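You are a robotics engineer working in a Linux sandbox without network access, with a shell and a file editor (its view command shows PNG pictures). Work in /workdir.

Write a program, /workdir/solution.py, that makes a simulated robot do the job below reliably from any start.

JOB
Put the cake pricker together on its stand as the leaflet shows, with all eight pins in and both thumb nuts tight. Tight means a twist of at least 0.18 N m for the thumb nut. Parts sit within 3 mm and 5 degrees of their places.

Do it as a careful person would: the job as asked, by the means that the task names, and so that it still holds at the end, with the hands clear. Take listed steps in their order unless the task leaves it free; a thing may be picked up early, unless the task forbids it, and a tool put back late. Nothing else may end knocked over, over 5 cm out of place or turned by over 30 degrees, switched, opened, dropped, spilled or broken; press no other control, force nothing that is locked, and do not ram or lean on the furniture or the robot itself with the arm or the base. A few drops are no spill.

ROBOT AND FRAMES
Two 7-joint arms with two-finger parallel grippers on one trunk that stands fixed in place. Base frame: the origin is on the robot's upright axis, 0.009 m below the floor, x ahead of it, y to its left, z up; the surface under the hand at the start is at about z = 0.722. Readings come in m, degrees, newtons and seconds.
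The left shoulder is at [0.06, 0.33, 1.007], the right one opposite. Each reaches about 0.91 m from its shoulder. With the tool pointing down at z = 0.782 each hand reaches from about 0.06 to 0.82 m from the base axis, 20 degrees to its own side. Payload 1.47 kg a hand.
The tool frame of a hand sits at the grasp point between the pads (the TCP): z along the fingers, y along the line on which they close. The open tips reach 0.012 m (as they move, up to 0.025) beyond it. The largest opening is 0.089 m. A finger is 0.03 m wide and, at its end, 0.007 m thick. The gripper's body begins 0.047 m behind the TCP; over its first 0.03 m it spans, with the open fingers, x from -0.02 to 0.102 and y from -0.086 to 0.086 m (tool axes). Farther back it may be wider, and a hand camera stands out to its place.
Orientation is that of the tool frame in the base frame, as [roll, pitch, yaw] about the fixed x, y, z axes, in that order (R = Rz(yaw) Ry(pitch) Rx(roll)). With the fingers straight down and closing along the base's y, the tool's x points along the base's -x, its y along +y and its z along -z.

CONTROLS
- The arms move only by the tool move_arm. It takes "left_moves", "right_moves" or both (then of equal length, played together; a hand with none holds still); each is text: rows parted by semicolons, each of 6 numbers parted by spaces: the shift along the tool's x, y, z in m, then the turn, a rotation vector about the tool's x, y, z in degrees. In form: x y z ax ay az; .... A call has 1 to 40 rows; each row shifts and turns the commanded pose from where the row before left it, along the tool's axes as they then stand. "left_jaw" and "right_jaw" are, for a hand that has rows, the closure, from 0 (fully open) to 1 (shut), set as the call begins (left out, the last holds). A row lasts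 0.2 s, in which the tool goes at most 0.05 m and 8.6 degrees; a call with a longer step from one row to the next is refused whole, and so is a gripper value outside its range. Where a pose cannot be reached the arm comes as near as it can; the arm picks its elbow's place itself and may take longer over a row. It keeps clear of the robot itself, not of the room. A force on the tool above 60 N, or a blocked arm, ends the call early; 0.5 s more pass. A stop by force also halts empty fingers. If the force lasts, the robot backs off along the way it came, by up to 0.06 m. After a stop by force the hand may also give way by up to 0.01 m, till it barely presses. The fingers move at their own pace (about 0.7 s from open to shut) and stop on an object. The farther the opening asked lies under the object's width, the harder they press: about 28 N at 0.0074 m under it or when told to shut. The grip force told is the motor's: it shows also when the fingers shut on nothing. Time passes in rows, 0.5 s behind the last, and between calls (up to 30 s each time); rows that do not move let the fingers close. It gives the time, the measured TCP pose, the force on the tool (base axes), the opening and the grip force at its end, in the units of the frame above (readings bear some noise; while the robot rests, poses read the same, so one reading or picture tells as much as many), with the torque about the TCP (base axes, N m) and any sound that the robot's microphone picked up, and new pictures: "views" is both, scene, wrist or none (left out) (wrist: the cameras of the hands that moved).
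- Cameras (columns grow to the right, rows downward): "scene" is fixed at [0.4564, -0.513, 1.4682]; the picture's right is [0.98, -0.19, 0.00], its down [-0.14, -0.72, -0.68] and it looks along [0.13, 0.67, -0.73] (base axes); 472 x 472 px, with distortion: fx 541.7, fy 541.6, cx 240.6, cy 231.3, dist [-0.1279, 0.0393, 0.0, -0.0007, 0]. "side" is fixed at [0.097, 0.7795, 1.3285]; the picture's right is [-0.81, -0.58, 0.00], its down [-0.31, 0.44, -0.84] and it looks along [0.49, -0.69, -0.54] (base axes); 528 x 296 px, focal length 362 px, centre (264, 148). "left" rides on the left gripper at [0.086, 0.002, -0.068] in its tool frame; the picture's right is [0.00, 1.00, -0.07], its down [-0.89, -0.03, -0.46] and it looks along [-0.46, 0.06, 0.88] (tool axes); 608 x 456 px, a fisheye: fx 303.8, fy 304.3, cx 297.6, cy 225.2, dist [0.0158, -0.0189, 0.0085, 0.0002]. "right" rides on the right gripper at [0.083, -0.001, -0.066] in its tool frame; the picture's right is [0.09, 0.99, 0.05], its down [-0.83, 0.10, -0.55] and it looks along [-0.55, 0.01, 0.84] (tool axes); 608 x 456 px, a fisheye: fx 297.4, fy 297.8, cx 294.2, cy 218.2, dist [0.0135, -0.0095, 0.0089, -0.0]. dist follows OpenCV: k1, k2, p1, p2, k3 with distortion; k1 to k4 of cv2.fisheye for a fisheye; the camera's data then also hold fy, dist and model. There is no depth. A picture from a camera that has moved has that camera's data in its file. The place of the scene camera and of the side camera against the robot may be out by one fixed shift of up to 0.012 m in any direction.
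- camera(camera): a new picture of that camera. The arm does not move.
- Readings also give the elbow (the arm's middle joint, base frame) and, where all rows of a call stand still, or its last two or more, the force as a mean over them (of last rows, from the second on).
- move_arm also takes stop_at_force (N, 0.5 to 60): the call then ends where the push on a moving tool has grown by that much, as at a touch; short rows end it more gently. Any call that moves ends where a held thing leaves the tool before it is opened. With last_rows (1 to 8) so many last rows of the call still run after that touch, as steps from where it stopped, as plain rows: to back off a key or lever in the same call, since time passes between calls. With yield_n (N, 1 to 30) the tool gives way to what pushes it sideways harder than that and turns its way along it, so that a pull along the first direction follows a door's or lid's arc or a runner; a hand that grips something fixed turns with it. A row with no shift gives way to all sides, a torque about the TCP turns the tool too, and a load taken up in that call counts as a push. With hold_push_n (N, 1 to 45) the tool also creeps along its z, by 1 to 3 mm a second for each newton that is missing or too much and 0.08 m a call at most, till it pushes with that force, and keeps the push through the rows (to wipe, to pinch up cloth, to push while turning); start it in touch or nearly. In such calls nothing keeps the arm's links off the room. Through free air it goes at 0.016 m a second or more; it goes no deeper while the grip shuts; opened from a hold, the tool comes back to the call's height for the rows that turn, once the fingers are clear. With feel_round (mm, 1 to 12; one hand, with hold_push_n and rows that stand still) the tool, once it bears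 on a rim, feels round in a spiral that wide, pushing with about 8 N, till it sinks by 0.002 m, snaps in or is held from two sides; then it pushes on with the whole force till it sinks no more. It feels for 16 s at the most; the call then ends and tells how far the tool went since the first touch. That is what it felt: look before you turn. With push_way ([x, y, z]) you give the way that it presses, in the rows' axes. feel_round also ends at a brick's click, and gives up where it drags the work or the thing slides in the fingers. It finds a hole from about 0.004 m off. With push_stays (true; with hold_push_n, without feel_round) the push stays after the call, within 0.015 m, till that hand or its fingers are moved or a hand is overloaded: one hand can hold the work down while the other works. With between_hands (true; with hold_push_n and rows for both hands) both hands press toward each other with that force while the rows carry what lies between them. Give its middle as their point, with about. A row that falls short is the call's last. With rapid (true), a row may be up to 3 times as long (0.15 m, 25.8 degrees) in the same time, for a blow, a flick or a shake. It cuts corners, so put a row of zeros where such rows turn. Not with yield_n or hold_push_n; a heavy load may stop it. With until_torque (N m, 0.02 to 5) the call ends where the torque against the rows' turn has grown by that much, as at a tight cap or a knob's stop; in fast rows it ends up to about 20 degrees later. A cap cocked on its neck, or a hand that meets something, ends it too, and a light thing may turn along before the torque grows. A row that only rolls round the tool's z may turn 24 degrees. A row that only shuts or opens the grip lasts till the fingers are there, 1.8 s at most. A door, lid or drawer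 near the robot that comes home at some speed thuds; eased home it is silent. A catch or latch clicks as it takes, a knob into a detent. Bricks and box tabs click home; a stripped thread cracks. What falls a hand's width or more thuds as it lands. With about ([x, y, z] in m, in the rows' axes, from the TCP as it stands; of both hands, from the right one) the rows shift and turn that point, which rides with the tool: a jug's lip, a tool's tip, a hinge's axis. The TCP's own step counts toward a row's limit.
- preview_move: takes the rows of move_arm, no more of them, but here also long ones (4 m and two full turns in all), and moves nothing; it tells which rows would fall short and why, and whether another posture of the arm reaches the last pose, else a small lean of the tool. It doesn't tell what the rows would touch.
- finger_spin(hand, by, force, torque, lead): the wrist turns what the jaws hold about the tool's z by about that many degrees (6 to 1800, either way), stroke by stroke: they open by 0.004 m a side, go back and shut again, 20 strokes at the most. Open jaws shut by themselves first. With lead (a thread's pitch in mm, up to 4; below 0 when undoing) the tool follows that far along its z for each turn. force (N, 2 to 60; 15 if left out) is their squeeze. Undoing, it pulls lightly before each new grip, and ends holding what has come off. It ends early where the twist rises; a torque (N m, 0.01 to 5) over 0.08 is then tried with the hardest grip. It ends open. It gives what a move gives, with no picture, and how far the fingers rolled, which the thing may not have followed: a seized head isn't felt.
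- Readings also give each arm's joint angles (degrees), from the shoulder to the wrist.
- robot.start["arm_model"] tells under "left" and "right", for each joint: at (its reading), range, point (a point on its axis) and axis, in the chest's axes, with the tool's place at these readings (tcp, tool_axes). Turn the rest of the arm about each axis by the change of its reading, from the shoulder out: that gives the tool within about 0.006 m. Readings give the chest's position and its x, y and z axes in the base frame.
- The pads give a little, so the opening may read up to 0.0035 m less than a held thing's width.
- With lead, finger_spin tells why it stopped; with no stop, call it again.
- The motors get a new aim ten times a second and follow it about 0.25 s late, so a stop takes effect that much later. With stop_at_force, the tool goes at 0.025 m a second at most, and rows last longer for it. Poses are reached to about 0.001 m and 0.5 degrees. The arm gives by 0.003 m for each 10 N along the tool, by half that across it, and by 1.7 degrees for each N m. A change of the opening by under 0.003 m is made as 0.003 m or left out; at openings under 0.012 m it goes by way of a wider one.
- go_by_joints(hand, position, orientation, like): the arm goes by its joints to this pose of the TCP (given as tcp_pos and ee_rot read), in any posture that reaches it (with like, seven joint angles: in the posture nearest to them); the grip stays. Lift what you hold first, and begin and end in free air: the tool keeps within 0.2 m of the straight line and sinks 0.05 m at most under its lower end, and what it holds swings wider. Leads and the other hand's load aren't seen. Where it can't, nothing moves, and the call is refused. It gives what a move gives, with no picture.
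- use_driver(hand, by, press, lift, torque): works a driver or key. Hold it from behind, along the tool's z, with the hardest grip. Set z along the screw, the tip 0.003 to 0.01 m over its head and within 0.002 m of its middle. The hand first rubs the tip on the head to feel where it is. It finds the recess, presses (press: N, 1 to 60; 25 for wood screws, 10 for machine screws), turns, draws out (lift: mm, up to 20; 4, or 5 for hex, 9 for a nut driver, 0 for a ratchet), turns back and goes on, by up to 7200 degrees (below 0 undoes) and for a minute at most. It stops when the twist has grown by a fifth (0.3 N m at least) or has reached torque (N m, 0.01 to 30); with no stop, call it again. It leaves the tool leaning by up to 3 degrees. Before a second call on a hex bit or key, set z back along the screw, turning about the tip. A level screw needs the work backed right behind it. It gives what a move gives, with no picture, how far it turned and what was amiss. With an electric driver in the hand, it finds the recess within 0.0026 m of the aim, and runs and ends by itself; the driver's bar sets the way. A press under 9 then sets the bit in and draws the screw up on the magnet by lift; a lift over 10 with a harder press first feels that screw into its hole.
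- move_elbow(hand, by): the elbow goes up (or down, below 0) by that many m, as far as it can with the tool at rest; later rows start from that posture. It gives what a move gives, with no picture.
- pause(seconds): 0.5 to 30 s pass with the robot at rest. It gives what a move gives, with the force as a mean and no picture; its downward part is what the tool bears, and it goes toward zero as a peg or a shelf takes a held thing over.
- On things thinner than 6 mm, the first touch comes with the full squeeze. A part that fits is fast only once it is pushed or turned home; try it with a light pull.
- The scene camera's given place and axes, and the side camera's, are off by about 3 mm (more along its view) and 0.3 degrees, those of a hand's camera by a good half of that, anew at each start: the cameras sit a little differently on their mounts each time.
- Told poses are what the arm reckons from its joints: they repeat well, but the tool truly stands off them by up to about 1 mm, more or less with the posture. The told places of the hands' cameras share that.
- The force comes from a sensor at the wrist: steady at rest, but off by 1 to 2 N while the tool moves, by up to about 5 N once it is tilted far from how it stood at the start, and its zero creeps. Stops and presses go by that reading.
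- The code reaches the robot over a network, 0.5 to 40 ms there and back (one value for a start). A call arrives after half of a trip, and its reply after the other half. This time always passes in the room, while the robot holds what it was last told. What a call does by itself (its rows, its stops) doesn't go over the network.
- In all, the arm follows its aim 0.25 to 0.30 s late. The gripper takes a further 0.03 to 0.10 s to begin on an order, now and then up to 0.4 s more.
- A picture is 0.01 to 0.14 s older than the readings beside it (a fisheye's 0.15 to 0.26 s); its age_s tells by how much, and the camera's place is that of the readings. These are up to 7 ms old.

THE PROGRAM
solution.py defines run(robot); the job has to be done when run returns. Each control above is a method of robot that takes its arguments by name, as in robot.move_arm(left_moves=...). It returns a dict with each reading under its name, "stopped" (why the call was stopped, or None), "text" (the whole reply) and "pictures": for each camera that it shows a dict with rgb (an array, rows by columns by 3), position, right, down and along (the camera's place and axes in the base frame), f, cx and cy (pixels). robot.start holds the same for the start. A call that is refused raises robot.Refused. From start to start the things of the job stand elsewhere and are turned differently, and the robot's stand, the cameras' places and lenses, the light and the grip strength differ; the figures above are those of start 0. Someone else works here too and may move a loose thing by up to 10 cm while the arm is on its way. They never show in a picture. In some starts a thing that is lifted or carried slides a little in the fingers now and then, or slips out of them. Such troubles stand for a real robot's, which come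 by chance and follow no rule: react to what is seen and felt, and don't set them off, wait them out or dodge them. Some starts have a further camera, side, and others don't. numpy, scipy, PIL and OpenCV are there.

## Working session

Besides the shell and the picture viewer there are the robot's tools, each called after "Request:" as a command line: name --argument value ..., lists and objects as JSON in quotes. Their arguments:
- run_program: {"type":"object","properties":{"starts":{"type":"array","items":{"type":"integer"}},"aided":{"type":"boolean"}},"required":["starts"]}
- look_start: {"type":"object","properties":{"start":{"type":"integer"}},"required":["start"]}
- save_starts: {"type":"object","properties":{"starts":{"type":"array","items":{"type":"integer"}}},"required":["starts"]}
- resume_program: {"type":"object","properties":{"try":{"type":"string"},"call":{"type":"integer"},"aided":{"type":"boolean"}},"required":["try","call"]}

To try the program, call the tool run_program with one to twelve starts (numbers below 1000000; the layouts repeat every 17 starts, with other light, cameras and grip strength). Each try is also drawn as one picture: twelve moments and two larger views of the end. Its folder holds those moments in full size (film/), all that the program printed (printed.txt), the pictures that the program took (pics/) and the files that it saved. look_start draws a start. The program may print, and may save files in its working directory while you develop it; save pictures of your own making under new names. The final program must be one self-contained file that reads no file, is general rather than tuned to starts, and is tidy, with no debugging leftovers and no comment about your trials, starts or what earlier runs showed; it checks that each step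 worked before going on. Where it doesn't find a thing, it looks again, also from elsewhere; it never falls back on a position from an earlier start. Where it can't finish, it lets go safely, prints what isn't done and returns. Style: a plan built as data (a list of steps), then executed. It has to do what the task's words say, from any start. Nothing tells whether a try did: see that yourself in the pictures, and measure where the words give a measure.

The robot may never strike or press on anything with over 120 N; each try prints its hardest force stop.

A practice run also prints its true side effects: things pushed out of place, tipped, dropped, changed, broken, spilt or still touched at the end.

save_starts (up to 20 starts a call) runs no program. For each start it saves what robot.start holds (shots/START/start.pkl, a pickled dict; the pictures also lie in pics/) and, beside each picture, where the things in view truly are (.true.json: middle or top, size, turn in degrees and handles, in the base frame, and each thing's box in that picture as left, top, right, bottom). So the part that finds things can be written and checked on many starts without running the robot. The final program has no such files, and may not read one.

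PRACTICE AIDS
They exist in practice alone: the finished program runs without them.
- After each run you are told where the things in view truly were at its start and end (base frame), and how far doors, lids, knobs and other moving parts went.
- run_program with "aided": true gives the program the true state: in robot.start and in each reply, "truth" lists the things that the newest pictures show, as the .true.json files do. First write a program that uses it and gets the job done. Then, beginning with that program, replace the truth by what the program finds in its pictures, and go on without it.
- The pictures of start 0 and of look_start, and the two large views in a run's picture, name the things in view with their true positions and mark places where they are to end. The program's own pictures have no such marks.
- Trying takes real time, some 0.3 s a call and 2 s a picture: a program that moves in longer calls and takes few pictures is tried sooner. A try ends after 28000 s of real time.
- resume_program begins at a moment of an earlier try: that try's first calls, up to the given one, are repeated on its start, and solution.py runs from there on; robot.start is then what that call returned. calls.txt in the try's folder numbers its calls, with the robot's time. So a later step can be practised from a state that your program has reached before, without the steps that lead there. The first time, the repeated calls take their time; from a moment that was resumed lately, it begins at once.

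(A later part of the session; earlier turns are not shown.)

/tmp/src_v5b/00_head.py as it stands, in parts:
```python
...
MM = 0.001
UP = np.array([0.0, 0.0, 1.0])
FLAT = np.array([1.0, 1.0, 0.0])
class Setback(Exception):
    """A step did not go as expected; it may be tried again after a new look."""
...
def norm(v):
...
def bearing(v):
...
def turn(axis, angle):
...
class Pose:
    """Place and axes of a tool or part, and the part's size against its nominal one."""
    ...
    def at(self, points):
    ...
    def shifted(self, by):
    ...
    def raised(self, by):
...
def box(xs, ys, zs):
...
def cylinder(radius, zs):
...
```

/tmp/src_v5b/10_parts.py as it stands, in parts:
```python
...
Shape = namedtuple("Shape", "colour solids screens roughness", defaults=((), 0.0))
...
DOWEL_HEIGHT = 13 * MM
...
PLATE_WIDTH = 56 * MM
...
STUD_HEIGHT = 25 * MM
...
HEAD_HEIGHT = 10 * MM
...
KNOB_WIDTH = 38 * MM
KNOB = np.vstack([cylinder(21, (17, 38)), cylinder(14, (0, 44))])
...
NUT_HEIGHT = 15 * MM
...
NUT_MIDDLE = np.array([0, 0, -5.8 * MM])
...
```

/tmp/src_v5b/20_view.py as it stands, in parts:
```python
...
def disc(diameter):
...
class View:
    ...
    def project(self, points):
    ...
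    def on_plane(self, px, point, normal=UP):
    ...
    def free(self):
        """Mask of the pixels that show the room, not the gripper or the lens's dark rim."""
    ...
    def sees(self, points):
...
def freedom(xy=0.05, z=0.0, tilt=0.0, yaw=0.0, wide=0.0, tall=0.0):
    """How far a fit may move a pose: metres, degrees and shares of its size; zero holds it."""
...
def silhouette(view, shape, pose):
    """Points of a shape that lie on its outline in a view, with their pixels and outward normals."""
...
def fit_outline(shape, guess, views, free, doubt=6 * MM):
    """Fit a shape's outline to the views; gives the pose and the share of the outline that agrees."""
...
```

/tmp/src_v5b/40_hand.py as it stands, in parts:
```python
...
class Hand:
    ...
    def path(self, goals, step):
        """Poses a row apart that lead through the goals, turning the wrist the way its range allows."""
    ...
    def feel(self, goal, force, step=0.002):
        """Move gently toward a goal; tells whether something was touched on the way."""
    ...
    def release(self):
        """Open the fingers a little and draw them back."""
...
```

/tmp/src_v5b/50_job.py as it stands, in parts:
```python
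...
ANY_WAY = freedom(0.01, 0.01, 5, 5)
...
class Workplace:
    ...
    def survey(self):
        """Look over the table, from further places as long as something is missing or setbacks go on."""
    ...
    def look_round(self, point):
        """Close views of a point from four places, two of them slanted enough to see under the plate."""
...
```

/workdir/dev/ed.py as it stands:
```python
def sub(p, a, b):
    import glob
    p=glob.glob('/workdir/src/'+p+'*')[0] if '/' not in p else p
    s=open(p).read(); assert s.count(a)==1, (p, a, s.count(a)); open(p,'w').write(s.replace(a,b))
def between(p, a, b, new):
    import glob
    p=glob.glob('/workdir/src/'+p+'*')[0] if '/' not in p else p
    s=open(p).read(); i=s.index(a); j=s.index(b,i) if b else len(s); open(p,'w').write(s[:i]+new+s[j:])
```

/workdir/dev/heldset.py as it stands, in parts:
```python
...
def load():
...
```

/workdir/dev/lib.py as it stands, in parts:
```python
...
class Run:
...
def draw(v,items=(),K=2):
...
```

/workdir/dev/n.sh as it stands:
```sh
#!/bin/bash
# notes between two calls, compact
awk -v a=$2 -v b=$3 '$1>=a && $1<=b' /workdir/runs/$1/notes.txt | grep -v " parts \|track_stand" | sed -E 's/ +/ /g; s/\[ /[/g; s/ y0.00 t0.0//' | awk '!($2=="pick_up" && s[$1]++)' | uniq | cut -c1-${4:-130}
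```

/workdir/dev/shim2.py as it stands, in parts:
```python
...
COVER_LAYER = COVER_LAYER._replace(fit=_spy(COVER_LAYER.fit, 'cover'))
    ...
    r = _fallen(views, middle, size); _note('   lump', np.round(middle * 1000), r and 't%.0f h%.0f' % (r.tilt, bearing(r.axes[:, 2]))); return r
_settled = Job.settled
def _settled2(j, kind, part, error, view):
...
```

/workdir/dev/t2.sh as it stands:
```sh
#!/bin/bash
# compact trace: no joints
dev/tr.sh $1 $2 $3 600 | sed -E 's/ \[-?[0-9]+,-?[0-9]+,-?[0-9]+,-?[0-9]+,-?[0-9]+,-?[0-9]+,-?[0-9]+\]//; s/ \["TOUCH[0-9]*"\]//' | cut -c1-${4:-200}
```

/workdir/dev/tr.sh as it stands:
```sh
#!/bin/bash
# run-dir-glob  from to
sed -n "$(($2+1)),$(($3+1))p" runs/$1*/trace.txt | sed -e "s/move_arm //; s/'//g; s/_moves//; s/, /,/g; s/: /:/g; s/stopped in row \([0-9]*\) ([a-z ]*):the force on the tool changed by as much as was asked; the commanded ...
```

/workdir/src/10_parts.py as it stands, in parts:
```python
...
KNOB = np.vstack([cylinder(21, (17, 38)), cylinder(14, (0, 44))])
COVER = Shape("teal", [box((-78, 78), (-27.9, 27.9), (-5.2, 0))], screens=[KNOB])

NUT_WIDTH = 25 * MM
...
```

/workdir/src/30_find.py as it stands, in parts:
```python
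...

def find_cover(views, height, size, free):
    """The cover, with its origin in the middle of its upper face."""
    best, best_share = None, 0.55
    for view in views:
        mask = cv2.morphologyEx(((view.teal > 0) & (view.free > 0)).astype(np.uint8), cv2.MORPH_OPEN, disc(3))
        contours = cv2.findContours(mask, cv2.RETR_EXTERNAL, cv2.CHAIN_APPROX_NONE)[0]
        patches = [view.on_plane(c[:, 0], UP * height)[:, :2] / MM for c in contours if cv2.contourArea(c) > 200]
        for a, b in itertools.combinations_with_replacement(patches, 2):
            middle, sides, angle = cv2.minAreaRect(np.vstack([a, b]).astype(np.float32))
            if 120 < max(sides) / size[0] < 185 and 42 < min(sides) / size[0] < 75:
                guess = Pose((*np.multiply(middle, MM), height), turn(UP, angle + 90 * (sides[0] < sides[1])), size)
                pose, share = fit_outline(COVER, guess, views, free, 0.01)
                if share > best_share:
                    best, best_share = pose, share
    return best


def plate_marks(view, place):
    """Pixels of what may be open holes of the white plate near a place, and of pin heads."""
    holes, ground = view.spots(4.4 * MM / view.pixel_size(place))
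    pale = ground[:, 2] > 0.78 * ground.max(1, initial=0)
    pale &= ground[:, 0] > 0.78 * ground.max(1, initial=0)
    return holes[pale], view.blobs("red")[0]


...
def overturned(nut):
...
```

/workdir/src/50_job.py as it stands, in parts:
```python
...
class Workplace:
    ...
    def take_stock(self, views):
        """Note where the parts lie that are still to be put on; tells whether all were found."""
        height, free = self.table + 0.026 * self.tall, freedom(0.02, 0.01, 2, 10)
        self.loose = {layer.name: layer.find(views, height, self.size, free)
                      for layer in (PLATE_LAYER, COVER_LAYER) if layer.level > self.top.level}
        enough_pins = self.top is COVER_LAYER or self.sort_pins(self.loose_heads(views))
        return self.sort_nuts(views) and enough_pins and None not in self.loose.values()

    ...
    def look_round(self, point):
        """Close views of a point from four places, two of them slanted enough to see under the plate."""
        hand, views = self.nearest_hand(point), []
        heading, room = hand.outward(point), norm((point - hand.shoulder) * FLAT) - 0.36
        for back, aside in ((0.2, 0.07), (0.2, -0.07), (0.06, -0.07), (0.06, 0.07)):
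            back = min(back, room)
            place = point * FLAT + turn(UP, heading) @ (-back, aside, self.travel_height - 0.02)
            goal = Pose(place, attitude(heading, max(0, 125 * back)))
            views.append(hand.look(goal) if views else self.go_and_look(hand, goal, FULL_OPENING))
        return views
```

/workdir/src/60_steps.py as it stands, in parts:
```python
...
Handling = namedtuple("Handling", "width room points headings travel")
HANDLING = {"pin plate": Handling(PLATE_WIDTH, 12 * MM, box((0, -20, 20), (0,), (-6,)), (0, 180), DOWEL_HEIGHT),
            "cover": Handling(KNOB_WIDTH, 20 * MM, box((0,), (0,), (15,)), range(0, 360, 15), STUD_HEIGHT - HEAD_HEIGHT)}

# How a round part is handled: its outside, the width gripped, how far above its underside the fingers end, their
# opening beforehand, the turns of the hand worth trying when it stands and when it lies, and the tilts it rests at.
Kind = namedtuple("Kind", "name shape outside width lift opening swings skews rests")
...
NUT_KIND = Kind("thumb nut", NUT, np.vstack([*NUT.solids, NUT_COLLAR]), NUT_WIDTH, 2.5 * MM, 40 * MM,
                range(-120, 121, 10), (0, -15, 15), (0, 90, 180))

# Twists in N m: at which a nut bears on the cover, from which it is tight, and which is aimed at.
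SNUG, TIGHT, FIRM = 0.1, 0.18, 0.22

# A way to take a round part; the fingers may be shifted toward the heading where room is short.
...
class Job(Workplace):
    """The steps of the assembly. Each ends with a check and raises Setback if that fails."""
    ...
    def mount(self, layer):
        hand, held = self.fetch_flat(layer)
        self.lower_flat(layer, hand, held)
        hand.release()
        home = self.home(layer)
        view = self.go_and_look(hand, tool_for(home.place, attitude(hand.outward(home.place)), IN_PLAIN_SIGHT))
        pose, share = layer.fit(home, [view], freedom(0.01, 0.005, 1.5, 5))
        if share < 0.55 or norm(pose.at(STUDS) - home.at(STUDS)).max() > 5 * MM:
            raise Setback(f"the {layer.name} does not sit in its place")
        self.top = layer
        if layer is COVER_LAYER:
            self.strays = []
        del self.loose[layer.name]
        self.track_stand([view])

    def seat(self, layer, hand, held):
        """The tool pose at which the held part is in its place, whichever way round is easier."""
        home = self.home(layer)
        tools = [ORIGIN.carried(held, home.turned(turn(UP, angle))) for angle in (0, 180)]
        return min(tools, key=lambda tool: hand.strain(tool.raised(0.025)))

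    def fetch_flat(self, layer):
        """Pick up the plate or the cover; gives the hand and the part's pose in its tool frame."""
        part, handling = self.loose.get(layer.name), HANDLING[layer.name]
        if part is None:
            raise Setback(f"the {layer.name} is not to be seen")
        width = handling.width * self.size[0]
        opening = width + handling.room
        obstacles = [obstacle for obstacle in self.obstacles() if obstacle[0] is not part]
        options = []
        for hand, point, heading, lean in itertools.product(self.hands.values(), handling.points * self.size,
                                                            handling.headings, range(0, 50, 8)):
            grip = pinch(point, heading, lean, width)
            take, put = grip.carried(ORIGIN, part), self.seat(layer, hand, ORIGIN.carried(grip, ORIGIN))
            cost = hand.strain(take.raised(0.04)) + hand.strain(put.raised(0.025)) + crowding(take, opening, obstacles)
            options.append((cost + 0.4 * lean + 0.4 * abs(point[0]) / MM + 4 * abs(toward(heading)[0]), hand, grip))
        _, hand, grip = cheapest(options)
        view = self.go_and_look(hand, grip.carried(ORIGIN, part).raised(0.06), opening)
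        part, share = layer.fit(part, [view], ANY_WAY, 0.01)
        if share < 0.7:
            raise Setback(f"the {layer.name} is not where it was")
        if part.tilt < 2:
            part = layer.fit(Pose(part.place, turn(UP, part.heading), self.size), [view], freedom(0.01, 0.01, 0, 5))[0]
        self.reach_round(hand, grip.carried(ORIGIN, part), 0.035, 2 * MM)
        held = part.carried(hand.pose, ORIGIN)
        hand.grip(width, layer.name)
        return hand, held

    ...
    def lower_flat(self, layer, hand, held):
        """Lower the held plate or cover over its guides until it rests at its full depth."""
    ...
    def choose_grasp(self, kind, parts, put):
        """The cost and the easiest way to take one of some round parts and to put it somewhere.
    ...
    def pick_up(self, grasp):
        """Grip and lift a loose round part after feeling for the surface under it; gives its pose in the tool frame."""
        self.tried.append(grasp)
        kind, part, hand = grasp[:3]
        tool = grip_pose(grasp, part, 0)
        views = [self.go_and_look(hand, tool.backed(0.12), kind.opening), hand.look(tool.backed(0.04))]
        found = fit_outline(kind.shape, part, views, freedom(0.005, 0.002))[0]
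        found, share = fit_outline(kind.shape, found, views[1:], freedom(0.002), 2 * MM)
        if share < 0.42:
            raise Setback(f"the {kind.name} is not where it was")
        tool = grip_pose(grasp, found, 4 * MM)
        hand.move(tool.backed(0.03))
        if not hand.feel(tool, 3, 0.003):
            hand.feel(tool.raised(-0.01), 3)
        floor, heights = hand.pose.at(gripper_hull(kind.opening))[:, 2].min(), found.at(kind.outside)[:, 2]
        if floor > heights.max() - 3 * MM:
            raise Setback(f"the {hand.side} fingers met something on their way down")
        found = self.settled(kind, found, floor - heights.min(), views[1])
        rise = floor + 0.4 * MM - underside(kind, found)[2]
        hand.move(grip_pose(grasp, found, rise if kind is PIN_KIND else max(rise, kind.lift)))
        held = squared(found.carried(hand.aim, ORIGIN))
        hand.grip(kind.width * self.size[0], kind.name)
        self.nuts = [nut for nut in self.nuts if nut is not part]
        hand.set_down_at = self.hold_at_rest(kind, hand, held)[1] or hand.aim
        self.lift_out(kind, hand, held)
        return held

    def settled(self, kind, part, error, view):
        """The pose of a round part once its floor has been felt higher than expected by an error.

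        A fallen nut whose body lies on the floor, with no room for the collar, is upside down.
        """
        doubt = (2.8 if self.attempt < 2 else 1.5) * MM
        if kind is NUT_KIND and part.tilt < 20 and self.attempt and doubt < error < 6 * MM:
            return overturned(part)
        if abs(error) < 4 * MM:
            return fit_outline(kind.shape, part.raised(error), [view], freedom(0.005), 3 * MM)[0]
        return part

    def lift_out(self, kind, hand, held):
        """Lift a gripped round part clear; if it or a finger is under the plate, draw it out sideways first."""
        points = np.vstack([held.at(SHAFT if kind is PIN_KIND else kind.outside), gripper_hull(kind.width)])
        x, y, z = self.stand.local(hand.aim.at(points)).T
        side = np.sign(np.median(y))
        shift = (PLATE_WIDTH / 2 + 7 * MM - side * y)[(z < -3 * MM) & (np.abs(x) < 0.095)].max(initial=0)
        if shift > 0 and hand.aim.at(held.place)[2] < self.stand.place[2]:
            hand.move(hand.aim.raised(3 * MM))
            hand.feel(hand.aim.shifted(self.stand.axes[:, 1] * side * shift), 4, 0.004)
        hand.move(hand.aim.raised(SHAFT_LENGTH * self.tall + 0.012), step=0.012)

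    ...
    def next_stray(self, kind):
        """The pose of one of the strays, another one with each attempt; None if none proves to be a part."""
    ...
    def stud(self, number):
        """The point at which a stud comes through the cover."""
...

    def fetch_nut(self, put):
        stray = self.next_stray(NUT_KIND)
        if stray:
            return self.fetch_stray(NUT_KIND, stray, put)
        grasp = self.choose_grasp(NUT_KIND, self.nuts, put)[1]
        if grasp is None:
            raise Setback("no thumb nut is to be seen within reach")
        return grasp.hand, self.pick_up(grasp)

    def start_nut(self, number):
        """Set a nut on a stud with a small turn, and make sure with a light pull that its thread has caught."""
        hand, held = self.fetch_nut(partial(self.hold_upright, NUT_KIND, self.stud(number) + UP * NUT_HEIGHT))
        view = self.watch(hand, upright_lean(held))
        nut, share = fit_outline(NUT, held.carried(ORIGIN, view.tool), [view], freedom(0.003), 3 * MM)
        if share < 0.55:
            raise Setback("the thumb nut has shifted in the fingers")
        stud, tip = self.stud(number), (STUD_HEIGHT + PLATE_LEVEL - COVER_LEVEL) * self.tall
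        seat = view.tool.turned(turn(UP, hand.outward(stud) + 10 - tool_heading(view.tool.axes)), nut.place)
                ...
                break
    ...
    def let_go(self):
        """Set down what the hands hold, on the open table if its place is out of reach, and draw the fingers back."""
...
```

```bash
cd /workdir; dev/n.sh 042_start20 612 760 150 | grep -v "None$" | grep -v lump; cat runs/042_start20/printed.txt | cut -c1-160; dev/t2.sh 042_start20 660 668 170
```

```text
612 FAILED screw on thumb nut 2
623 stock True table 0.7916 [677.5 174. 852.9] y83.35 t0.0 0 [[794, 240, 797]] 1
625 look_at_stud [670.1 105.2 897.3] d [0. 0. 0.] q0.00
629 grasp c10 [798.4 239. 796.8] left h-47 l16
631 pick_up [791.9 238.7 798.4] d [-6.5 -0.3 1.6] q0.82
633 floor error 12.8 t0
635 FAILED screw on thumb nut 2
645 stock True table 0.7916 [677.6 174.3 852.7] y83.32 t0.0 0 [[792, 238, 796]] 1
647 look_at_stud [670. 104.9 897.1] d [0. 0. 0.] q0.00
651 grasp c24 [796.6 236.3 799.3] left h3 l20
653 pick_up [791.9 236.9 799.7] d [-4.7 0.6 0.5] q0.87
656 floor error 6.3 t0
660 start_nut [602.9 192.4 976.7] y-16.96 t0.4 d [-0.7 0.1 0. ] q0.95
661 LET FALL [669. 105. 946.]
663 FAILED screw on thumb nut 2
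675 stock True table 0.7916 [677.7 174. 853.1] y83.21 t0.0 0 [[508, 259, 802]] 1
683 stock True table 0.7916 [677.7 173.6 853.3] y83.18 t0.0 0 [[508, 259, 802]] 1
691 stock True table 0.7916 [677.6 173.8 852.7] y83.15 t0.0 0 [[507, 259, 801]] 1
693 look_at_stud [670.3 105.3 897.5] d [0. 0. 0.] q0.00
697 grasp c700
697 grasp c62 [508.2 262. 798.3] y135.00 t90.0 left h84 l-32
699 pick_up [506.5 262.3 799.9] y135.00 t90.0 d [-1.8 0.3 1.7] q0.99
702 settled [506.5 262.6 800.3] y135.00 t90.0 d [0.1 0.7 0. ] q1.00
702 floor error 0.4 t90
714 grasp c1 [545.5 187. 800.6] left h-56 l0
723 pick_up [542.4 187.8 802.4] d [-3.1 0.8 1.8] q0.97
726 settled [542.8 187.2 803.5] d [0.4 -0.6 0. ] q0.95
726 floor error 1.1 t0
730 start_nut [639.3 183.8 985.1] y42.00 t0.4 d [-1. 0.4 0. ] q1.00
748 look_at_stud [669.8 105.2 897.8] d [-0.3 -0.8 0.2] q0.89
754 STEP 14 tighten thumb nut 1
756 look_at_stud [685.2 242.9 892.9] d [0.1 0.3 -4.9] q0.98
Could not screw on thumb nut 1: the left hand was stopped: let fall on purpose.
   (call 243)
Could not screw on thumb nut 1: the left hand did not get a proper hold of the thumb nut.
   (call 273)
Could not screw on thumb nut 1: the thumb nut met nothing where the stud should be.
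   (call 445)
Could not screw on thumb nut 1: the left fingers met something on their way down.
   (call 482)
Could not screw on thumb nut 1: the thumb nut is not where it was.
   (call 545)
Could not screw on thumb nut 2: the left fingers met something on their way down.
   (call 612)
Could not screw on thumb nut 2: the left hand did not get a proper hold of the thumb nut.
   (call 635)
Could not screw on thumb nut 2: the left hand was stopped: let fall on purpose.
   (call 663)
Thumb nut 1 took a mean twist of 0.25 N m over its last 40 degrees.
Thumb nut 2 took a mean twist of 0.26 N m over its last 40 degrees.
The cake pricker is put together.
660 {left:14,V} 1679.5 [0.6029,0.1925,0.9961] [-180.0,-20.4,-14.2] [-0.4,-0.4,-0.2] [0.1,-0.06,0.05] 0.0264 27.6  [stops so far:1,the hardest at 60 N]
661 {left:8} 1681.7 [0.6688,0.1053,0.9462] [-179.9,-21.0,-10.3] [-0.8,-0.5,-0.2] [0.11,-0.12,0.06] 0.0264 27.5  [stops so far:1,the hardest at 60 N]
662 {left:2,left_jaw:0.569} 1682.9 [0.6686,0.1055,0.9457] [-179.9,-21.0,-10.3] [-0.6,-0.4,-0.2] [0.1,-0.09,0.04] 0.0384 0.1  [heard:thud,stops so far:1,the hardest at 60 
663 {left:3,left_jaw:1.0} 1684.4 [0.6686,0.1055,0.9467] [-179.9,-21.0,-10.3] [-0.4,-0.2,0.0] [0.07,-0.05,0.03] 0.0 19.8  [stops so far:1,the hardest at 60 N]
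664 {left:3,left_jaw:0.91} 1685.8 [0.6686,0.1054,0.9467] [-179.9,-21.0,-10.3] [-0.3,-0.1,0.0] [0.06,-0.03,0.02] 0.0081 0.2  [stops so far:1,the hardest at 60 N]
665 {left:6} 1687.5 [0.6494,0.1089,0.998] [-179.9,-21.0,-10.3] [-0.3,-0.6,-0.1] [0.14,-0.04,0.06] 0.0081 0.1  [stops so far:1,the hardest at 60 N]
666 {left:18} 1691.6 [0.3985,0.5601,1.0686] [179.8,-0.1,34.0] [-0.3,-0.4,0.3] [0.11,-0.04,0.02] 0.0081 0.0  [stops so far:1,the hardest at 60 N]
667 {left:3} 1692.8 [0.3998,0.5603,1.0718] [179.8,-0.1,34.0] [0.0,-0.2,-0.3] [0.07,0.0,0.02] 0.0081 0.1  [stops so far:1,the hardest at 60 N]
668 move_elbow {hand:left,by:0.3} 1693.6 [0.3998,0.5603,1.0717] [179.8,-0.1,34.0] [0.0,-0.3,-0.2] [0.09,0.01,0.02] 0.0081 0.0  [left hand out of reach,approached as far a
```

```bash
cd /workdir; dev/t2.sh 042_start20 268 275 190; dev/t2.sh 042_start20 479 483 170;  dev/t2.sh 042_start20 630 635 170; python3 dev/mont.py /tmp/m.png 3 0.85 42_20:268 42_20:269 42_20:480 42_20:631 42_20:653 42_28:237
```

```text
268 {left:31,left_jaw:0.551,V} 633.7 [0.6566,0.3217,0.9158] [179.9,32.0,-135.3] [-0.2,-0.4,0.1] [0.06,-0.02,0.03] 0.04 0.0  
269 {left:4,V} 635.0 [0.6869,0.3517,0.8481] [179.9,32.0,-135.2] [-0.5,-0.3,0.1] [0.06,-0.05,0.01] 0.04 0.0  
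270 {left:3} 636.4 [0.6936,0.3559,0.8442] [179.9,32.0,-135.2] [-0.3,-0.4,0.0] [0.07,-0.04,0.02] 0.04 0.0  
271 {left:12,saf:3} 639.0 [0.7031,0.3654,0.8242] [179.8,32.1,-135.3] [-0.7,-0.5,0.4] [0.08,-0.05,0.02] 0.04 0.5 TOUCH10
272 {left:3} 640.1 [0.7049,0.3667,0.8244] [-179.9,32.1,-134.8] [-0.5,-0.3,0.4] [0.05,-0.02,0.02] 0.04 0.0  
273 {left:3,left_jaw:1.0} 641.1 [0.7072,0.3672,0.8294] [-179.2,32.3,-134.6] [-0.1,-0.1,3.1] [0.07,-0.04,0.01] 0.0189 0.0 stopped in row 1 (left hand):the force on the tool passed its limit a
274 {left:3,left_jaw:0.698} 642.5 [0.7062,0.3665,0.8279] [-179.7,32.3,-134.7] [-0.2,-0.2,-0.1] [0.06,-0.04,0.02] 0.0268 0.1  [stops so far:1,the hardest at 60 N]
275 {left:6} 644.2 [0.6859,0.3457,0.8745] [-179.6,32.3,-134.7] [-0.3,-0.2,0.1] [0.05,-0.02,0.0] 0.0268 0.1  [stops so far:1,the hardest at 60 N]
479 {left:16,left_jaw:0.551,V} 1090.5 [0.7725,0.2196,0.9248] [179.9,-15.9,43.2] [-0.5,-0.2,-0.5] [0.07,-0.09,0.02] 0.0396 0.0  [stops so far:1,the hardest at 60 N]
480 {left:4,V} 1091.8 [0.7886,0.2353,0.8481] [179.9,-15.9,43.2] [-0.3,-0.4,-0.5] [0.11,-0.05,0.03] 0.0396 0.1  [stops so far:1,the hardest at 60 N]
481 {left:3} 1093.1 [0.7873,0.2346,0.8454] [179.9,-15.9,43.2] [-0.1,0.0,-0.3] [0.03,-0.02,0.03] 0.0396 0.0  [stops so far:1,the hardest at 60 N]
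482 {left:13,saf:3} 1095.1 [0.7904,0.2372,0.8322] [179.9,-15.9,43.1] [-0.3,-0.2,-0.5] [0.07,-0.06,0.03] 0.0396 0.1 TOUCH7 [stops so far:1,the hardest at 60 N,"TOUCH7"]
483 {left:3,left_jaw:0.465} 1096.4 [0.7904,0.2372,0.8322] [179.9,-15.9,43.1] [-0.3,-0.3,-0.6] [0.08,-0.06,0.03] 0.0476 0.1  [stops so far:1,the hardest at 60 N]
630 {left:15,left_jaw:0.551,V} 1614.8 [0.7769,0.2616,0.925] [179.9,-16.1,-46.8] [-0.4,-0.7,-0.2] [0.14,-0.06,0.05] 0.04 0.0  [stops so far:1,the hardest at 60 N]
631 {left:4,V} 1616.1 [0.7919,0.2453,0.8481] [179.9,-16.1,-46.8] [-0.4,-0.4,-0.1] [0.09,-0.05,0.04] 0.04 0.0  [stops so far:1,the hardest at 60 N]
632 {left:3} 1617.4 [0.7875,0.2433,0.844] [179.9,-16.1,-46.8] [-0.2,0.3,0.1] [0.0,-0.01,0.02] 0.04 0.0  [stops so far:1,the hardest at 60 N]
633 {left:13,saf:3} 1620.0 [0.7914,0.2382,0.8226] [179.9,-16.1,-46.8] [-0.7,0.0,0.0] [0.05,-0.09,0.04] 0.04 0.1 TOUCH10 [stops so far:1,the hardest at 60 N,"TOUCH10"]
634 {left:3} 1621.2 [0.7929,0.2383,0.8238] [-179.6,-15.9,-47.5] [-0.1,0.2,-0.4] [0.01,-0.02,0.02] 0.04 0.1  [stops so far:1,the hardest at 60 N]
635 {left:3,left_jaw:1.0} 1622.9 [0.7944,0.2384,0.8277] [-179.4,-16.1,-47.5] [0.4,0.4,3.6] [-0.01,-0.03,0.02] 0.0204 28.1  [stops so far:1,the hardest at 60 N]
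```

View /tmp/m.png

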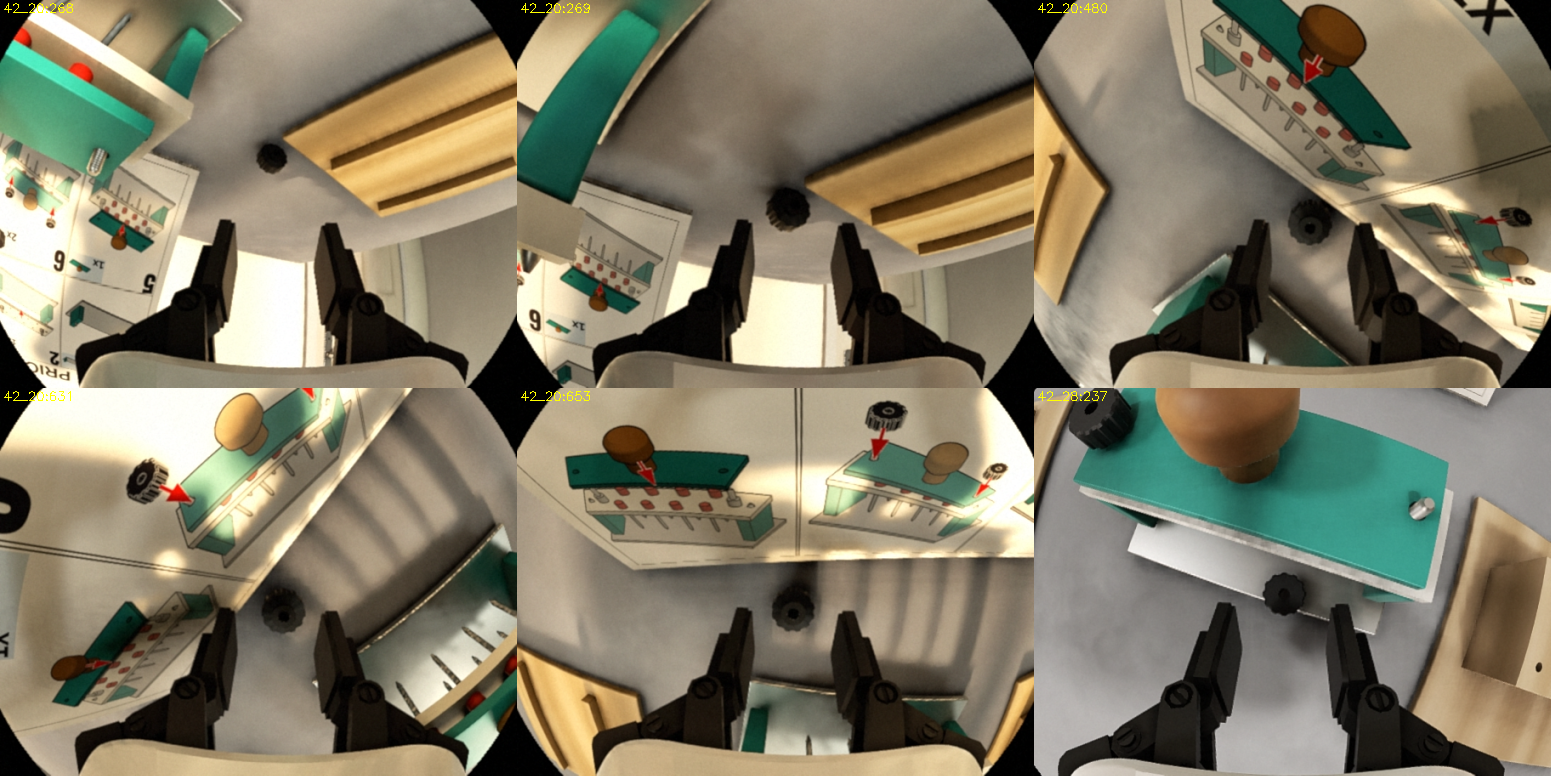

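```bash
cd /workdir; dev/t2.sh 042_start28 237 247 170; python3 - <<'EOF'
import json,glob
for s in (1,3,11):
    seen={}
    for f in glob.glob(f'/workdir/shots/{s}/pics/*.true.json'):
        for t in json.load(open(f))['things']: seen.setdefault(t['name'],t)
    for n,t in seen.items(): print(s,n,t.get('centre'),t.get('size'),t.get('turn', t.get('yaw')),t.get('foot_top_z'))
EOF
```

```text
237 {left:4,V} 701.8 [0.6384,0.0048,0.7626] [179.8,-39.7,12.9] [-0.1,-0.4,0.1] [0.08,0.03,0.06] 0.0405 0.0  
238 {left:3} 703.1 [0.6439,0.0062,0.7623] [179.7,-39.7,12.9] [-0.4,-0.4,0.3] [0.07,0.0,0.06] 0.0405 0.2  
239 {left:12,saf:3} 706.1 [0.6629,0.01,0.7397] [179.7,-39.7,12.9] [-0.1,-1.4,0.5] [0.08,-0.01,0.04] 0.0405 0.3  
240 {left:8,saf:3} 707.5 [0.6623,0.0098,0.737] [179.7,-39.7,12.9] [-0.4,-0.7,1.0] [0.06,0.01,0.05] 0.0405 0.5 TOUCH4
241 {left:3} 708.7 [0.6611,0.0099,0.7401] [-179.7,-40.1,12.2] [-0.6,-1.9,-0.1] [0.06,-0.01,0.0] 0.0408 0.8  
242 {left:3,left_jaw:1.0} 710.0 [0.6604,0.0052,0.7412] [179.9,-40.1,11.9] [0.0,-6.4,0.2] [0.03,0.03,-0.11] 0.0231 28.0  
243 {left:3} 711.2 [0.6596,0.0063,0.742] [-179.9,-39.9,11.9] [-0.3,-5.8,-2.0] [0.05,0.06,-0.09] 0.0231 27.9  
244 {left:3} 712.4 [0.6606,0.0093,0.7432] [179.8,-40.1,12.3] [-0.9,-6.5,-1.6] [0.06,0.07,-0.1] 0.0231 27.9  
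245 {left:7,saf:4} 713.6 [0.6572,0.0111,0.744] [179.8,-40.3,12.6] [-0.1,-1.7,-0.7] [0.06,0.04,0.01] 0.0231 27.7 TOUCH4
246 {left:8} 715.8 [0.6575,0.0122,0.8056] [179.8,-40.3,12.7] [-0.2,-0.3,0.0] [0.07,0.02,0.04] 0.0231 27.9  
247 {left:13,V} 718.9 [0.6139,0.0784,0.9] [-180.0,-39.9,-24.4] [-0.2,-0.1,0.2] [0.06,0.02,0.02] 0.0231 28.2  
1 pricker stand [0.637, 0.162, 0.733] [0.183, 0.097, 0.069] -95.0 [0.698, 0.767]
1 pin plate [0.534, 0.414, 0.733] [0.179, 0.054, 0.032] 85.0 [0.716, 0.749]
1 pricker pin [0.66, -0.036, 0.736] [0.011, 0.011, 0.056] 124.0 [0.708, 0.764]
1 pricker cover [0.637, 0.408, 0.739] [0.152, 0.054, 0.046] 103.0 [0.716, 0.762]
1 thumb nut [0.737, -0.15, 0.713] [0.025, 0.025, 0.015] 46.0 [0.706, 0.721]
1 plate board [0.582, 0.399, 0.707] [0.206, 0.178, 0.018] -83.0 [0.698, 0.716]
1 pin board [0.649, -0.1, 0.727] [0.194, 0.194, 0.056] -73.0 [0.698, 0.755]
1 pricker leaflet [0.842, 0.181, 0.826] [0.394, 0.186, 0.255] -79.0 [0.698, 0.954]
3 pricker stand [0.678, 0.174, 0.827] [0.192, 0.102, 0.077] -96.0 [0.788, 0.865]
3 pin plate [0.52, 0.491, 0.828] [0.188, 0.057, 0.036] 65.0 [0.81, 0.846]
3 pricker pin [0.662, -0.055, 0.83] [0.011, 0.011, 0.063] -79.0 [0.799, 0.862]
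3 pricker cover [0.643, 0.484, 0.835] [0.159, 0.057, 0.051] 88.0 [0.81, 0.861]
3 thumb nut [0.896, -0.264, 0.796] [0.027, 0.027, 0.016] 30.0 [0.788, 0.805]
3 pin board [0.643, -0.121, 0.82] [0.204, 0.204, 0.063] -79.0 [0.788, 0.851]
11 pricker stand [0.708, 0.035, 0.737] [0.169, 0.09, 0.072] -95.0 [0.701, 0.773]
11 pin plate [0.636, 0.327, 0.738] [0.165, 0.05, 0.034] -57.0 [0.721, 0.755]
11 pricker pin [0.703, -0.133, 0.74] [0.01, 0.01, 0.059] 174.0 [0.711, 0.77]
11 pricker cover [0.736, 0.353, 0.745] [0.14, 0.05, 0.048] 137.0 [0.721, 0.769]
11 thumb nut [0.639, -0.329, 0.708] [0.023, 0.023, 0.015] 167.0 [0.701, 0.716]
11 pin board [0.668, -0.182, 0.73] [0.18, 0.18, 0.059] -99.0 [0.701, 0.76]
```

```bash
cd /workdir; grep -n "def find_fallen_nut" -A 14 src/30_find.py | head -20; dev/t2.sh 042_start18 143 151 170; dev/n.sh 042_start18 140 175 150; grep " parts " runs/042_start18/notes.txt | head -2; python3 - <<'EOF'
import sys; sys.path.insert(0,'/workdir/dev')
from lib import *
R=Run('42_18'); print([i for i in range(149,176) if R.L[i][2]['pictures']])
EOF
```

```text
231:def find_fallen_nut(views, middle, size):
232-    """The pose of a thumb nut that lies on its rim or either face with its middle near a point; None if it is no nut."""
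233-    options = []
234-    for axes in [np.eye(3)] + [attitude(heading, 90) for heading in range(0, 360, 30)]:
235-        guess = Pose(middle - axes @ NUT_MIDDLE, axes, size)
236-        shape = NUT._replace(screens=[NUT_COLLAR * (1.15, 1.15, 1)] * int(lies(guess)))
237-        nut, share = fit_outline(shape, guess, views, freedom(0.005, 0.008, 0, 20), 5 * MM)
238-        options.append((0.08 * lies(nut) - share, nut))
239-    mismatch, nut = cheapest(options)
240-    if mismatch > -0.7:
241-        return None
242-    return nut if lies(nut) or not shows_collar(views, nut) else overturned(nut)
243-
244-
245-def shows_collar(views, nut):
143 {left:14,left_jaw:0.361,V} 342.6 [0.6387,0.4101,0.8225] [178.1,0.6,13.0] [0.0,0.7,-0.3] [-0.09,0.01,0.0] 0.0569 0.0  
144 {left:3} 343.8 [0.6385,0.409,0.7971] [179.8,0.1,13.1] [-0.1,0.3,0.0] [-0.04,0.0,0.0] 0.0569 0.0  
145 {left:14,saf:3} 347.2 [0.6386,0.4091,0.7628] [179.8,0.1,13.1] [-0.3,0.3,-0.5] [-0.05,-0.04,0.0] 0.0569 0.0  
146 {left:3,left_jaw:1.0} 348.5 [0.6393,0.4088,0.7616] [-180.0,-0.3,13.1] [0.0,0.4,0.3] [-0.06,0.02,0.0] 0.0367 27.9  
147 {left:6} 350.3 [0.6387,0.4085,0.7924] [-180.0,-0.3,13.1] [0.0,0.3,-0.8] [-0.03,0.02,0.0] 0.0367 27.9  
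148 {left:6,V} 352.0 [0.6387,0.4084,0.8963] [-180.0,-0.3,13.1] [-0.3,0.4,-1.0] [-0.05,-0.04,0.0] 0.0367 28.1  
149 {left:11,V} 353.5 [0.5937,0.2535,0.8952] [-179.5,-0.3,1.6] [0.0,0.8,-0.5] [-0.09,0.0,0.0] 0.0 23.1 stopped in row 5 (left hand):the held thing left the tool; the comm
150 {left:12} 356.5 [0.4001,0.5597,0.979] [179.8,0.0,33.8] [0.1,0.2,0.0] [-0.03,0.02,0.0] 0.0 22.8  
151 move_elbow {hand:left,by:0.3} 357.4 [0.4001,0.5594,0.9792] [179.8,0.0,33.7] [0.2,0.4,-0.2] [-0.06,0.05,-0.01] 0.0 22.5  [left hand out of reach,approached as far as t
142 STEP 11 put the cover on the pins
143 fetch_flat cover [637.4 408.3 722.2] y103.21 t0.7 d [0.2 0.2 -0.4] q0.97
143 fetch_flat cover [637.5 407.9 722.3] y102.90 t0.0 d [0.1 -0.4 0. ] q0.96
148 check_load cover [637.6 408.4 857.1] y103.15 t0.4 d [-0.2 1. 1.4] q0.93
149 FAILED put the cover on the pins
158 stock False table 0.6992 [637.3 161.6 756. ] y85.10 t0.0 0 [] 2
166 stock False table 0.6992 [637.2 161.5 756.4] y85.11 t0.0 0 [] 2
174 stock False table 0.6992 [637.1 161.5 756.3] y85.10 t0.0 0 [] 2
174 FAILED put the cover on the pins
11 parts [0.97  0.97  0.977] ['[534.8 412.9 725.9] y-94.32 t0.1', '[637.2 408.  722.6] y103.00 t1.9'] ['[ 737.8 -150.5  720.5] y0.00 t0.0', '[694.7 -45.2 720.9] y0.00 t0.0'] [654.2 -98.7 761.1] y107.23 t0.0
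158 parts [0.97  0.97  0.977] [None] ['[ 737.7 -150.5  720.3] y0.00 t0.0', '[695.2 -45.  720.7] y0.00 t0.0'] [654.2 -98.7 761.1] y107.23 t0.0
[149, 152, 153, 154, 157, 158, 161, 162, 165, 166, 169, 170, 173, 174]
```

```bash
cd /workdir/dev; python3 - <<'EOF'
from ed import *
between('30','def find_cover','def plate_marks','''def find_cover(views, height, size, free):
    """The cover, with its origin in the middle of its upper face; also on its side if it is free to tilt far."""
    best, best_share = None, 0.55
    for view in views:
        mask = cv2.morphologyEx(((view.teal > 0) & (view.free > 0)).astype(np.uint8), cv2.MORPH_OPEN, disc(3))
        contours = cv2.findContours(mask, cv2.RETR_EXTERNAL, cv2.CHAIN_APPROX_NONE)[0]
        patches = [view.on_plane(c[:, 0], UP * height)[:, :2] / MM for c in contours if cv2.contourArea(c) > 200]
        for a, b in itertools.combinations_with_replacement(patches, 2):
            middle, sides, angle = cv2.minAreaRect(np.vstack([a, b]).astype(np.float32))
            length, breadth, axes = max(sides), min(sides), turn(UP, angle + 90 * (sides[0] < sides[1]))
            if not 120 < length / size[0] < 185 or breadth > 75 * size[0]:
                continue
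            for roll in (0,) * int(breadth > 42 * size[0]) + (COVER_ROLL, -COVER_ROLL) * int(free[3] > 5):
                guess = Pose((*np.multiply(middle, MM), height), axes @ turn((1, 0, 0), roll), size)
                pose, share = fit_outline(COVER, guess, views, free, 0.01)
                if share > best_share:
                    best, best_share = pose, share
    return best


''')
sub('10','''COVER = Shape("teal", [box((-78, 78), (-27.9, 27.9), (-5.2, 0))], screens=[KNOB])
''','''KNOB_MIDDLE = UP * 27 * MM
COVER = Shape("teal", [box((-78, 78), (-27.9, 27.9), (-5.2, 0))], screens=[KNOB])
COVER_ROLL = 105
''')
EOF
cd ..; cat > /tmp/c1.py <<'EOF'
import sys; sys.path.insert(0,'/workdir/dev')
from lib import *
import lib
R=Run('42_18'); size=np.array([.97,.97,.977]); table=.6992
ids=[153,154,157,158,161,162,165,166,169,170,173,174]
fo=lib.fit_outline
def spy(*a):
    r=fo(*a); print('   ',np.round(a[1].place*1000),round(a[1].tilt),'->',np.round(r[0].place*1000),round(r[0].tilt),round(bearing(r[0].axes[:,2])),'%.2f'%r[1]); return r
for n in (4,12):
    lib.fit_outline=spy if n==4 else fo
    views=[R.view(i) for i in ids[:n]]; t=time.time()
    c=find_cover(views,table+.026*size[2],size,freedom(0.02,0.01,15,10))
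    print(n,c and (c.place,c.tilt,bearing(c.axes[:,2])),time.time()-t)
ims=[]
for v in views:
    if v.sees(c.place)[0]:
        im=draw(v,[(silhouette(v,COVER,c)[1],(0,0,255)),(v.project(c.at(KNOB)),(255,0,0))],3); p=(v.project(c.place)*3).astype(int)
        ims.append(cv2.resize(cv2.copyMakeBorder(im,300,300,300,300,0)[p[1]:p[1]+600,p[0]:p[0]+600],(400,400)))
cv2.imwrite('/tmp/m.png',np.hstack(ims[:4]))
EOF
python3 /tmp/c1.py
```

```text
    [542. 301. 725.] 105 -> [527. 312. 695.] 133 49 0.43
    [542. 301. 725.] 105 -> [535. 306. 736.] 116 -146 0.82
    [818. 117. 725.] 105 -> [808. 116. 743.] 85 4 0.26
    [818. 117. 725.] 105 -> [817. 129. 729.] 103 -179 0.28
    [542. 301. 725.] 105 -> [527. 312. 695.] 133 49 0.43
    [542. 301. 725.] 105 -> [535. 306. 736.] 116 -146 0.82
    [533. 297. 725.] 0 -> [524. 303. 721.] 11 -35 0.38
    [533. 297. 725.] 105 -> [528. 299. 736.] 101 41 0.38
    [533. 297. 725.] 105 -> [535. 306. 736.] 116 -146 0.82
    [821.  78. 725.] 105 -> [819.  75. 725.] 84 1 0.33
    [821.  78. 725.] 105 -> [806.  74. 755.] 104 -179 0.36
    [825.  56. 725.] 105 -> [818.  70. 730.] 84 0 0.33
    [825.  56. 725.] 105 -> [821.  66. 734.] 115 -170 0.41
    [871. 151. 725.] 0 -> [859. 152. 738.] 20 -118 0.10
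    [871. 151. 725.] 105 -> [869. 147. 733.] 99 -52 0.14
    [871. 151. 725.] 105 -> [870. 152. 707.] 94 126 0.10
    [917. 395. 725.] 0 -> [920. 399. 721.] 7 60 0.20
    [917. 395. 725.] 105 -> [923. 398. 715.] 107 -11 0.19
    [917. 395. 725.] 105 -> [917. 398. 713.] 76 170 0.15
    [919. 262. 725.] 0 -> [917. 266. 733.] 5 -10 0.14
    [919. 262. 725.] 105 -> [915. 255. 743.] 96 2 0.10
    [919. 262. 725.] 105 -> [912. 255. 733.] 108 179 0.11
    [932. 238. 725.] 0 -> [933. 238. 727.] 8 18 0.06
    [932. 238. 725.] 105 -> [931. 252. 726.] 97 -8 0.11
    [932. 238. 725.] 105 -> [926. 241. 729.] 85 179 0.09
4 (array([0.54, 0.31, 0.74]), np.float64(115.60688801599628), np.float64(-146.11839158871732)) 1.3782107830047607
12 (array([0.54, 0.31, 0.74]), np.float64(115.97244854130106), np.float64(-145.83784338797057)) 3.5391035079956055
```

View /tmp/m.png

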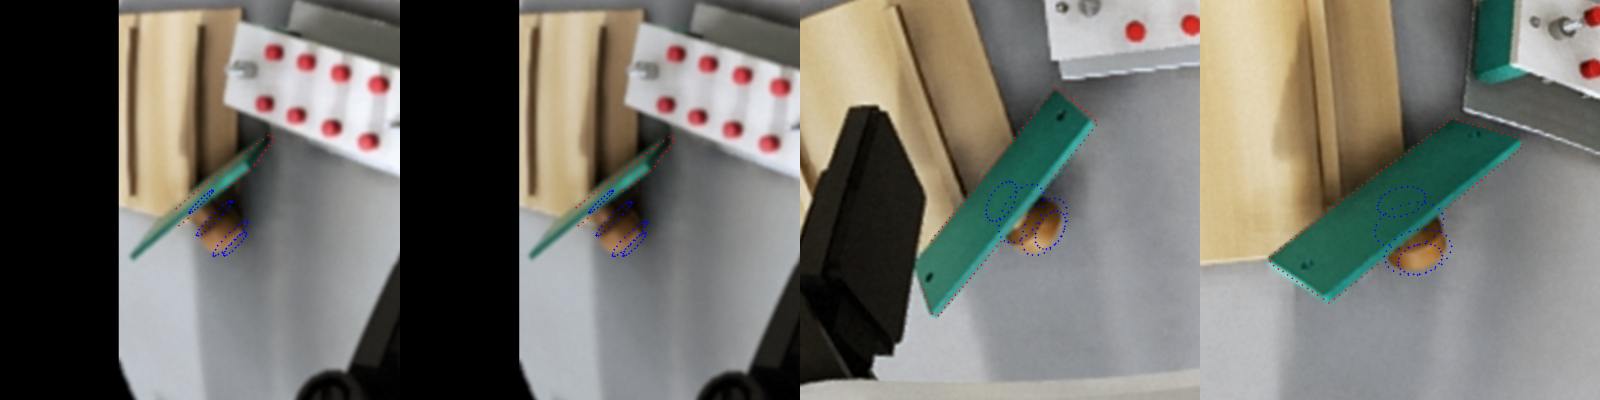

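```bash
cd /workdir/dev; python3 - <<'EOF'
from ed import *
sub('50','''freedom(0.02, 0.01, 2, 10)
        self.loose''','''freedom(0.02, 0.01, 15 if self.attempt else 2, 10)
        self.loose''')
sub('50','''* FLAT) - 0.36''','''* FLAT) - 0.39''')
sub('50','''max(0, 125 * back)''','''max(0, 165 * back)''')
sub('60','''                range(-120, 121, 10), (0, -15, 15), (0, 90, 180))
''','''                range(-120, 121, 10), (0, -15, 15), (0, 90, 180))
KNOB_KIND = Kind("cover", Shape("teal", [COVER.solids[0] - KNOB_MIDDLE], [KNOB - KNOB_MIDDLE]),
                 np.vstack([COVER.solids[0] - KNOB_MIDDLE, cylinder(19, (0,))]), KNOB_WIDTH, 5 * MM, 58 * MM,
                 (), (0,), (0, 15, 30, 45))
''')
sub('60','''        hand, held = self.fetch_flat(layer)
        self.lower_flat(layer, hand, held)
''','''        if layer is COVER_LAYER and self.loose_part(layer).tilt > 50:
            self.right_cover()
        hand, held = self.fetch_flat(layer)
        self.lower_flat(layer, hand, held)
''')
sub('60','''        if layer is COVER_LAYER:
            self.strays = []
''','''        if layer is COVER_LAYER:
            self.strays = [nut.at(NUT_MIDDLE) for nut in self.nuts]
''')
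sub('60','''    def seat(self, layer, hand, held):''','''    def loose_part(self, layer):
        if self.loose.get(layer.name) is None:
            raise Setback(f"the {layer.name} is not to be seen")
        return self.loose[layer.name]

    def right_cover(self):
        """Take the cover, which has fallen on its side, by the knob and set it down so that it settles flat."""
        cover = self.loose_part(COVER_LAYER)
        cover = fit_outline(COVER, cover, self.look_round(cover.place), ANY_WAY)[0]
        knob = Pose(cover.at(KNOB_MIDDLE), cover.axes, self.size)
        grasp = self.choose_grasp(KNOB_KIND, [knob], partial(self.hold_at_rest, KNOB_KIND))[1]
        if grasp is None:
            raise Setback("the fingers cannot get at the cover's knob")
        self.pick_up(grasp)
        self.let_go()
        self.survey()
        if self.loose_part(COVER_LAYER).tilt > 50:
            raise Setback("the cover does not come to lie flat")

    def seat(self, layer, hand, held):''')
sub('60','''        part, handling = self.loose.get(layer.name), HANDLING[layer.name]
        if part is None:
            raise Setback(f"the {layer.name} is not to be seen")
''','''        part, handling = self.loose_part(layer), HANDLING[layer.name]
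''')
sub('60','''        found = self.settled(kind, found, floor - heights.min(), views[1])
''','''        if abs(floor - heights.min()) < 4 * MM:
            found = fit_outline(kind.shape, found.raised(floor - heights.min()), views[1:], freedom(0.005), 3 * MM)[0]
''')
between('60','    def settled(self','    def lift_out','')
sub('60','''            hand.feel(hand.aim.shifted(self.stand.axes[:, 1] * side * shift), 4, 0.004)
''','''            if hand.feel(hand.aim.shifted(self.stand.axes[:, 1] * side * shift), 10, 0.004):
                hand.release()
                raise Setback(f"the {kind.name} is caught under the plate")
''')
sub('60','''            if part is None:
                break
            if kind is NUT_KIND and part.axes[:, 2] @ laid.axes[:, 2] < -0.5:
                part = overturned(part)
''','''            if part is None:
                break
''')
sub('60','''    def fetch_nut(self, put):
        stray = self.next_stray(NUT_KIND)
''','''    def fetch_nut(self, stud):
        """Take the nut that lies nearest to a stud, after a close look at which way up it is."""
        put = partial(self.hold_upright, NUT_KIND, stud + UP * NUT_HEIGHT)
        self.strays.sort(key=lambda place: norm(place - stud))
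        stray = self.next_stray(NUT_KIND)
''')
sub('60','''self.fetch_nut(partial(self.hold_upright, NUT_KIND, self.stud(number) + UP * NUT_HEIGHT))''','''self.fetch_nut(self.stud(number))''')
sub('60','''HANDLING = {"pin plate": Handling(PLATE_WIDTH, 12 * MM, box((0, -20, 20), (0,), (-6,)), (0, 180), DOWEL_HEIGHT),
            "cover": Handling(KNOB_WIDTH, 20 * MM, box((0,), (0,), (15,)), range(0, 360, 15), STUD_HEIGHT - HEAD_HEIGHT)}
''','''HANDLING = {
    "pin plate": Handling(PLATE_WIDTH, 12 * MM, box((0, -20, 20), (0,), (-6,)), (0, 180), DOWEL_HEIGHT),
    "cover": Handling(KNOB_WIDTH, 20 * MM, box((0,), (0,), (15,)), range(0, 360, 15), STUD_HEIGHT - HEAD_HEIGHT),
}
''')
between('/workdir/dev/shim2.py','_settled = Job.settled',None,'')
EOF
cd ..; grep -n "self.nuts" src/*.py
```

```text
src/50_job.py:27:        self.loose, self.pins, self.strays, self.nuts, self.block = {}, [], [], [], None
src/50_job.py:42:        return max(spots, key=lambda spot: min([0.08] + [norm(nut.place - spot) for nut in self.nuts]))
src/50_job.py:54:        found += [(pin, HEAD.solids[0]) for pin in self.pins] + [(nut, NUT.solids[0]) for nut in self.nuts]
src/50_job.py:225:        self.nuts = [nut for nut in nuts if self.may_be_stray(nut.place, seats)][:wanted]
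src/50_job.py:229:            self.strays = distinct([nut.at(NUT_MIDDLE) for nut in self.nuts] + lumps, 0.02)
src/50_job.py:230:        return len(self.strays if self.top is COVER_LAYER else self.nuts) >= wanted
src/60_steps.py:71:            self.strays = [nut.at(NUT_MIDDLE) for nut in self.nuts]
src/60_steps.py:252:        self.nuts = [nut for nut in self.nuts if nut is not part]
src/60_steps.py:293:        self.nuts = [nut for nut in self.nuts if norm(nut.place - part.place) > 0.015]
src/60_steps.py:412:        grasp = self.choose_grasp(NUT_KIND, self.nuts, put)[1]
```

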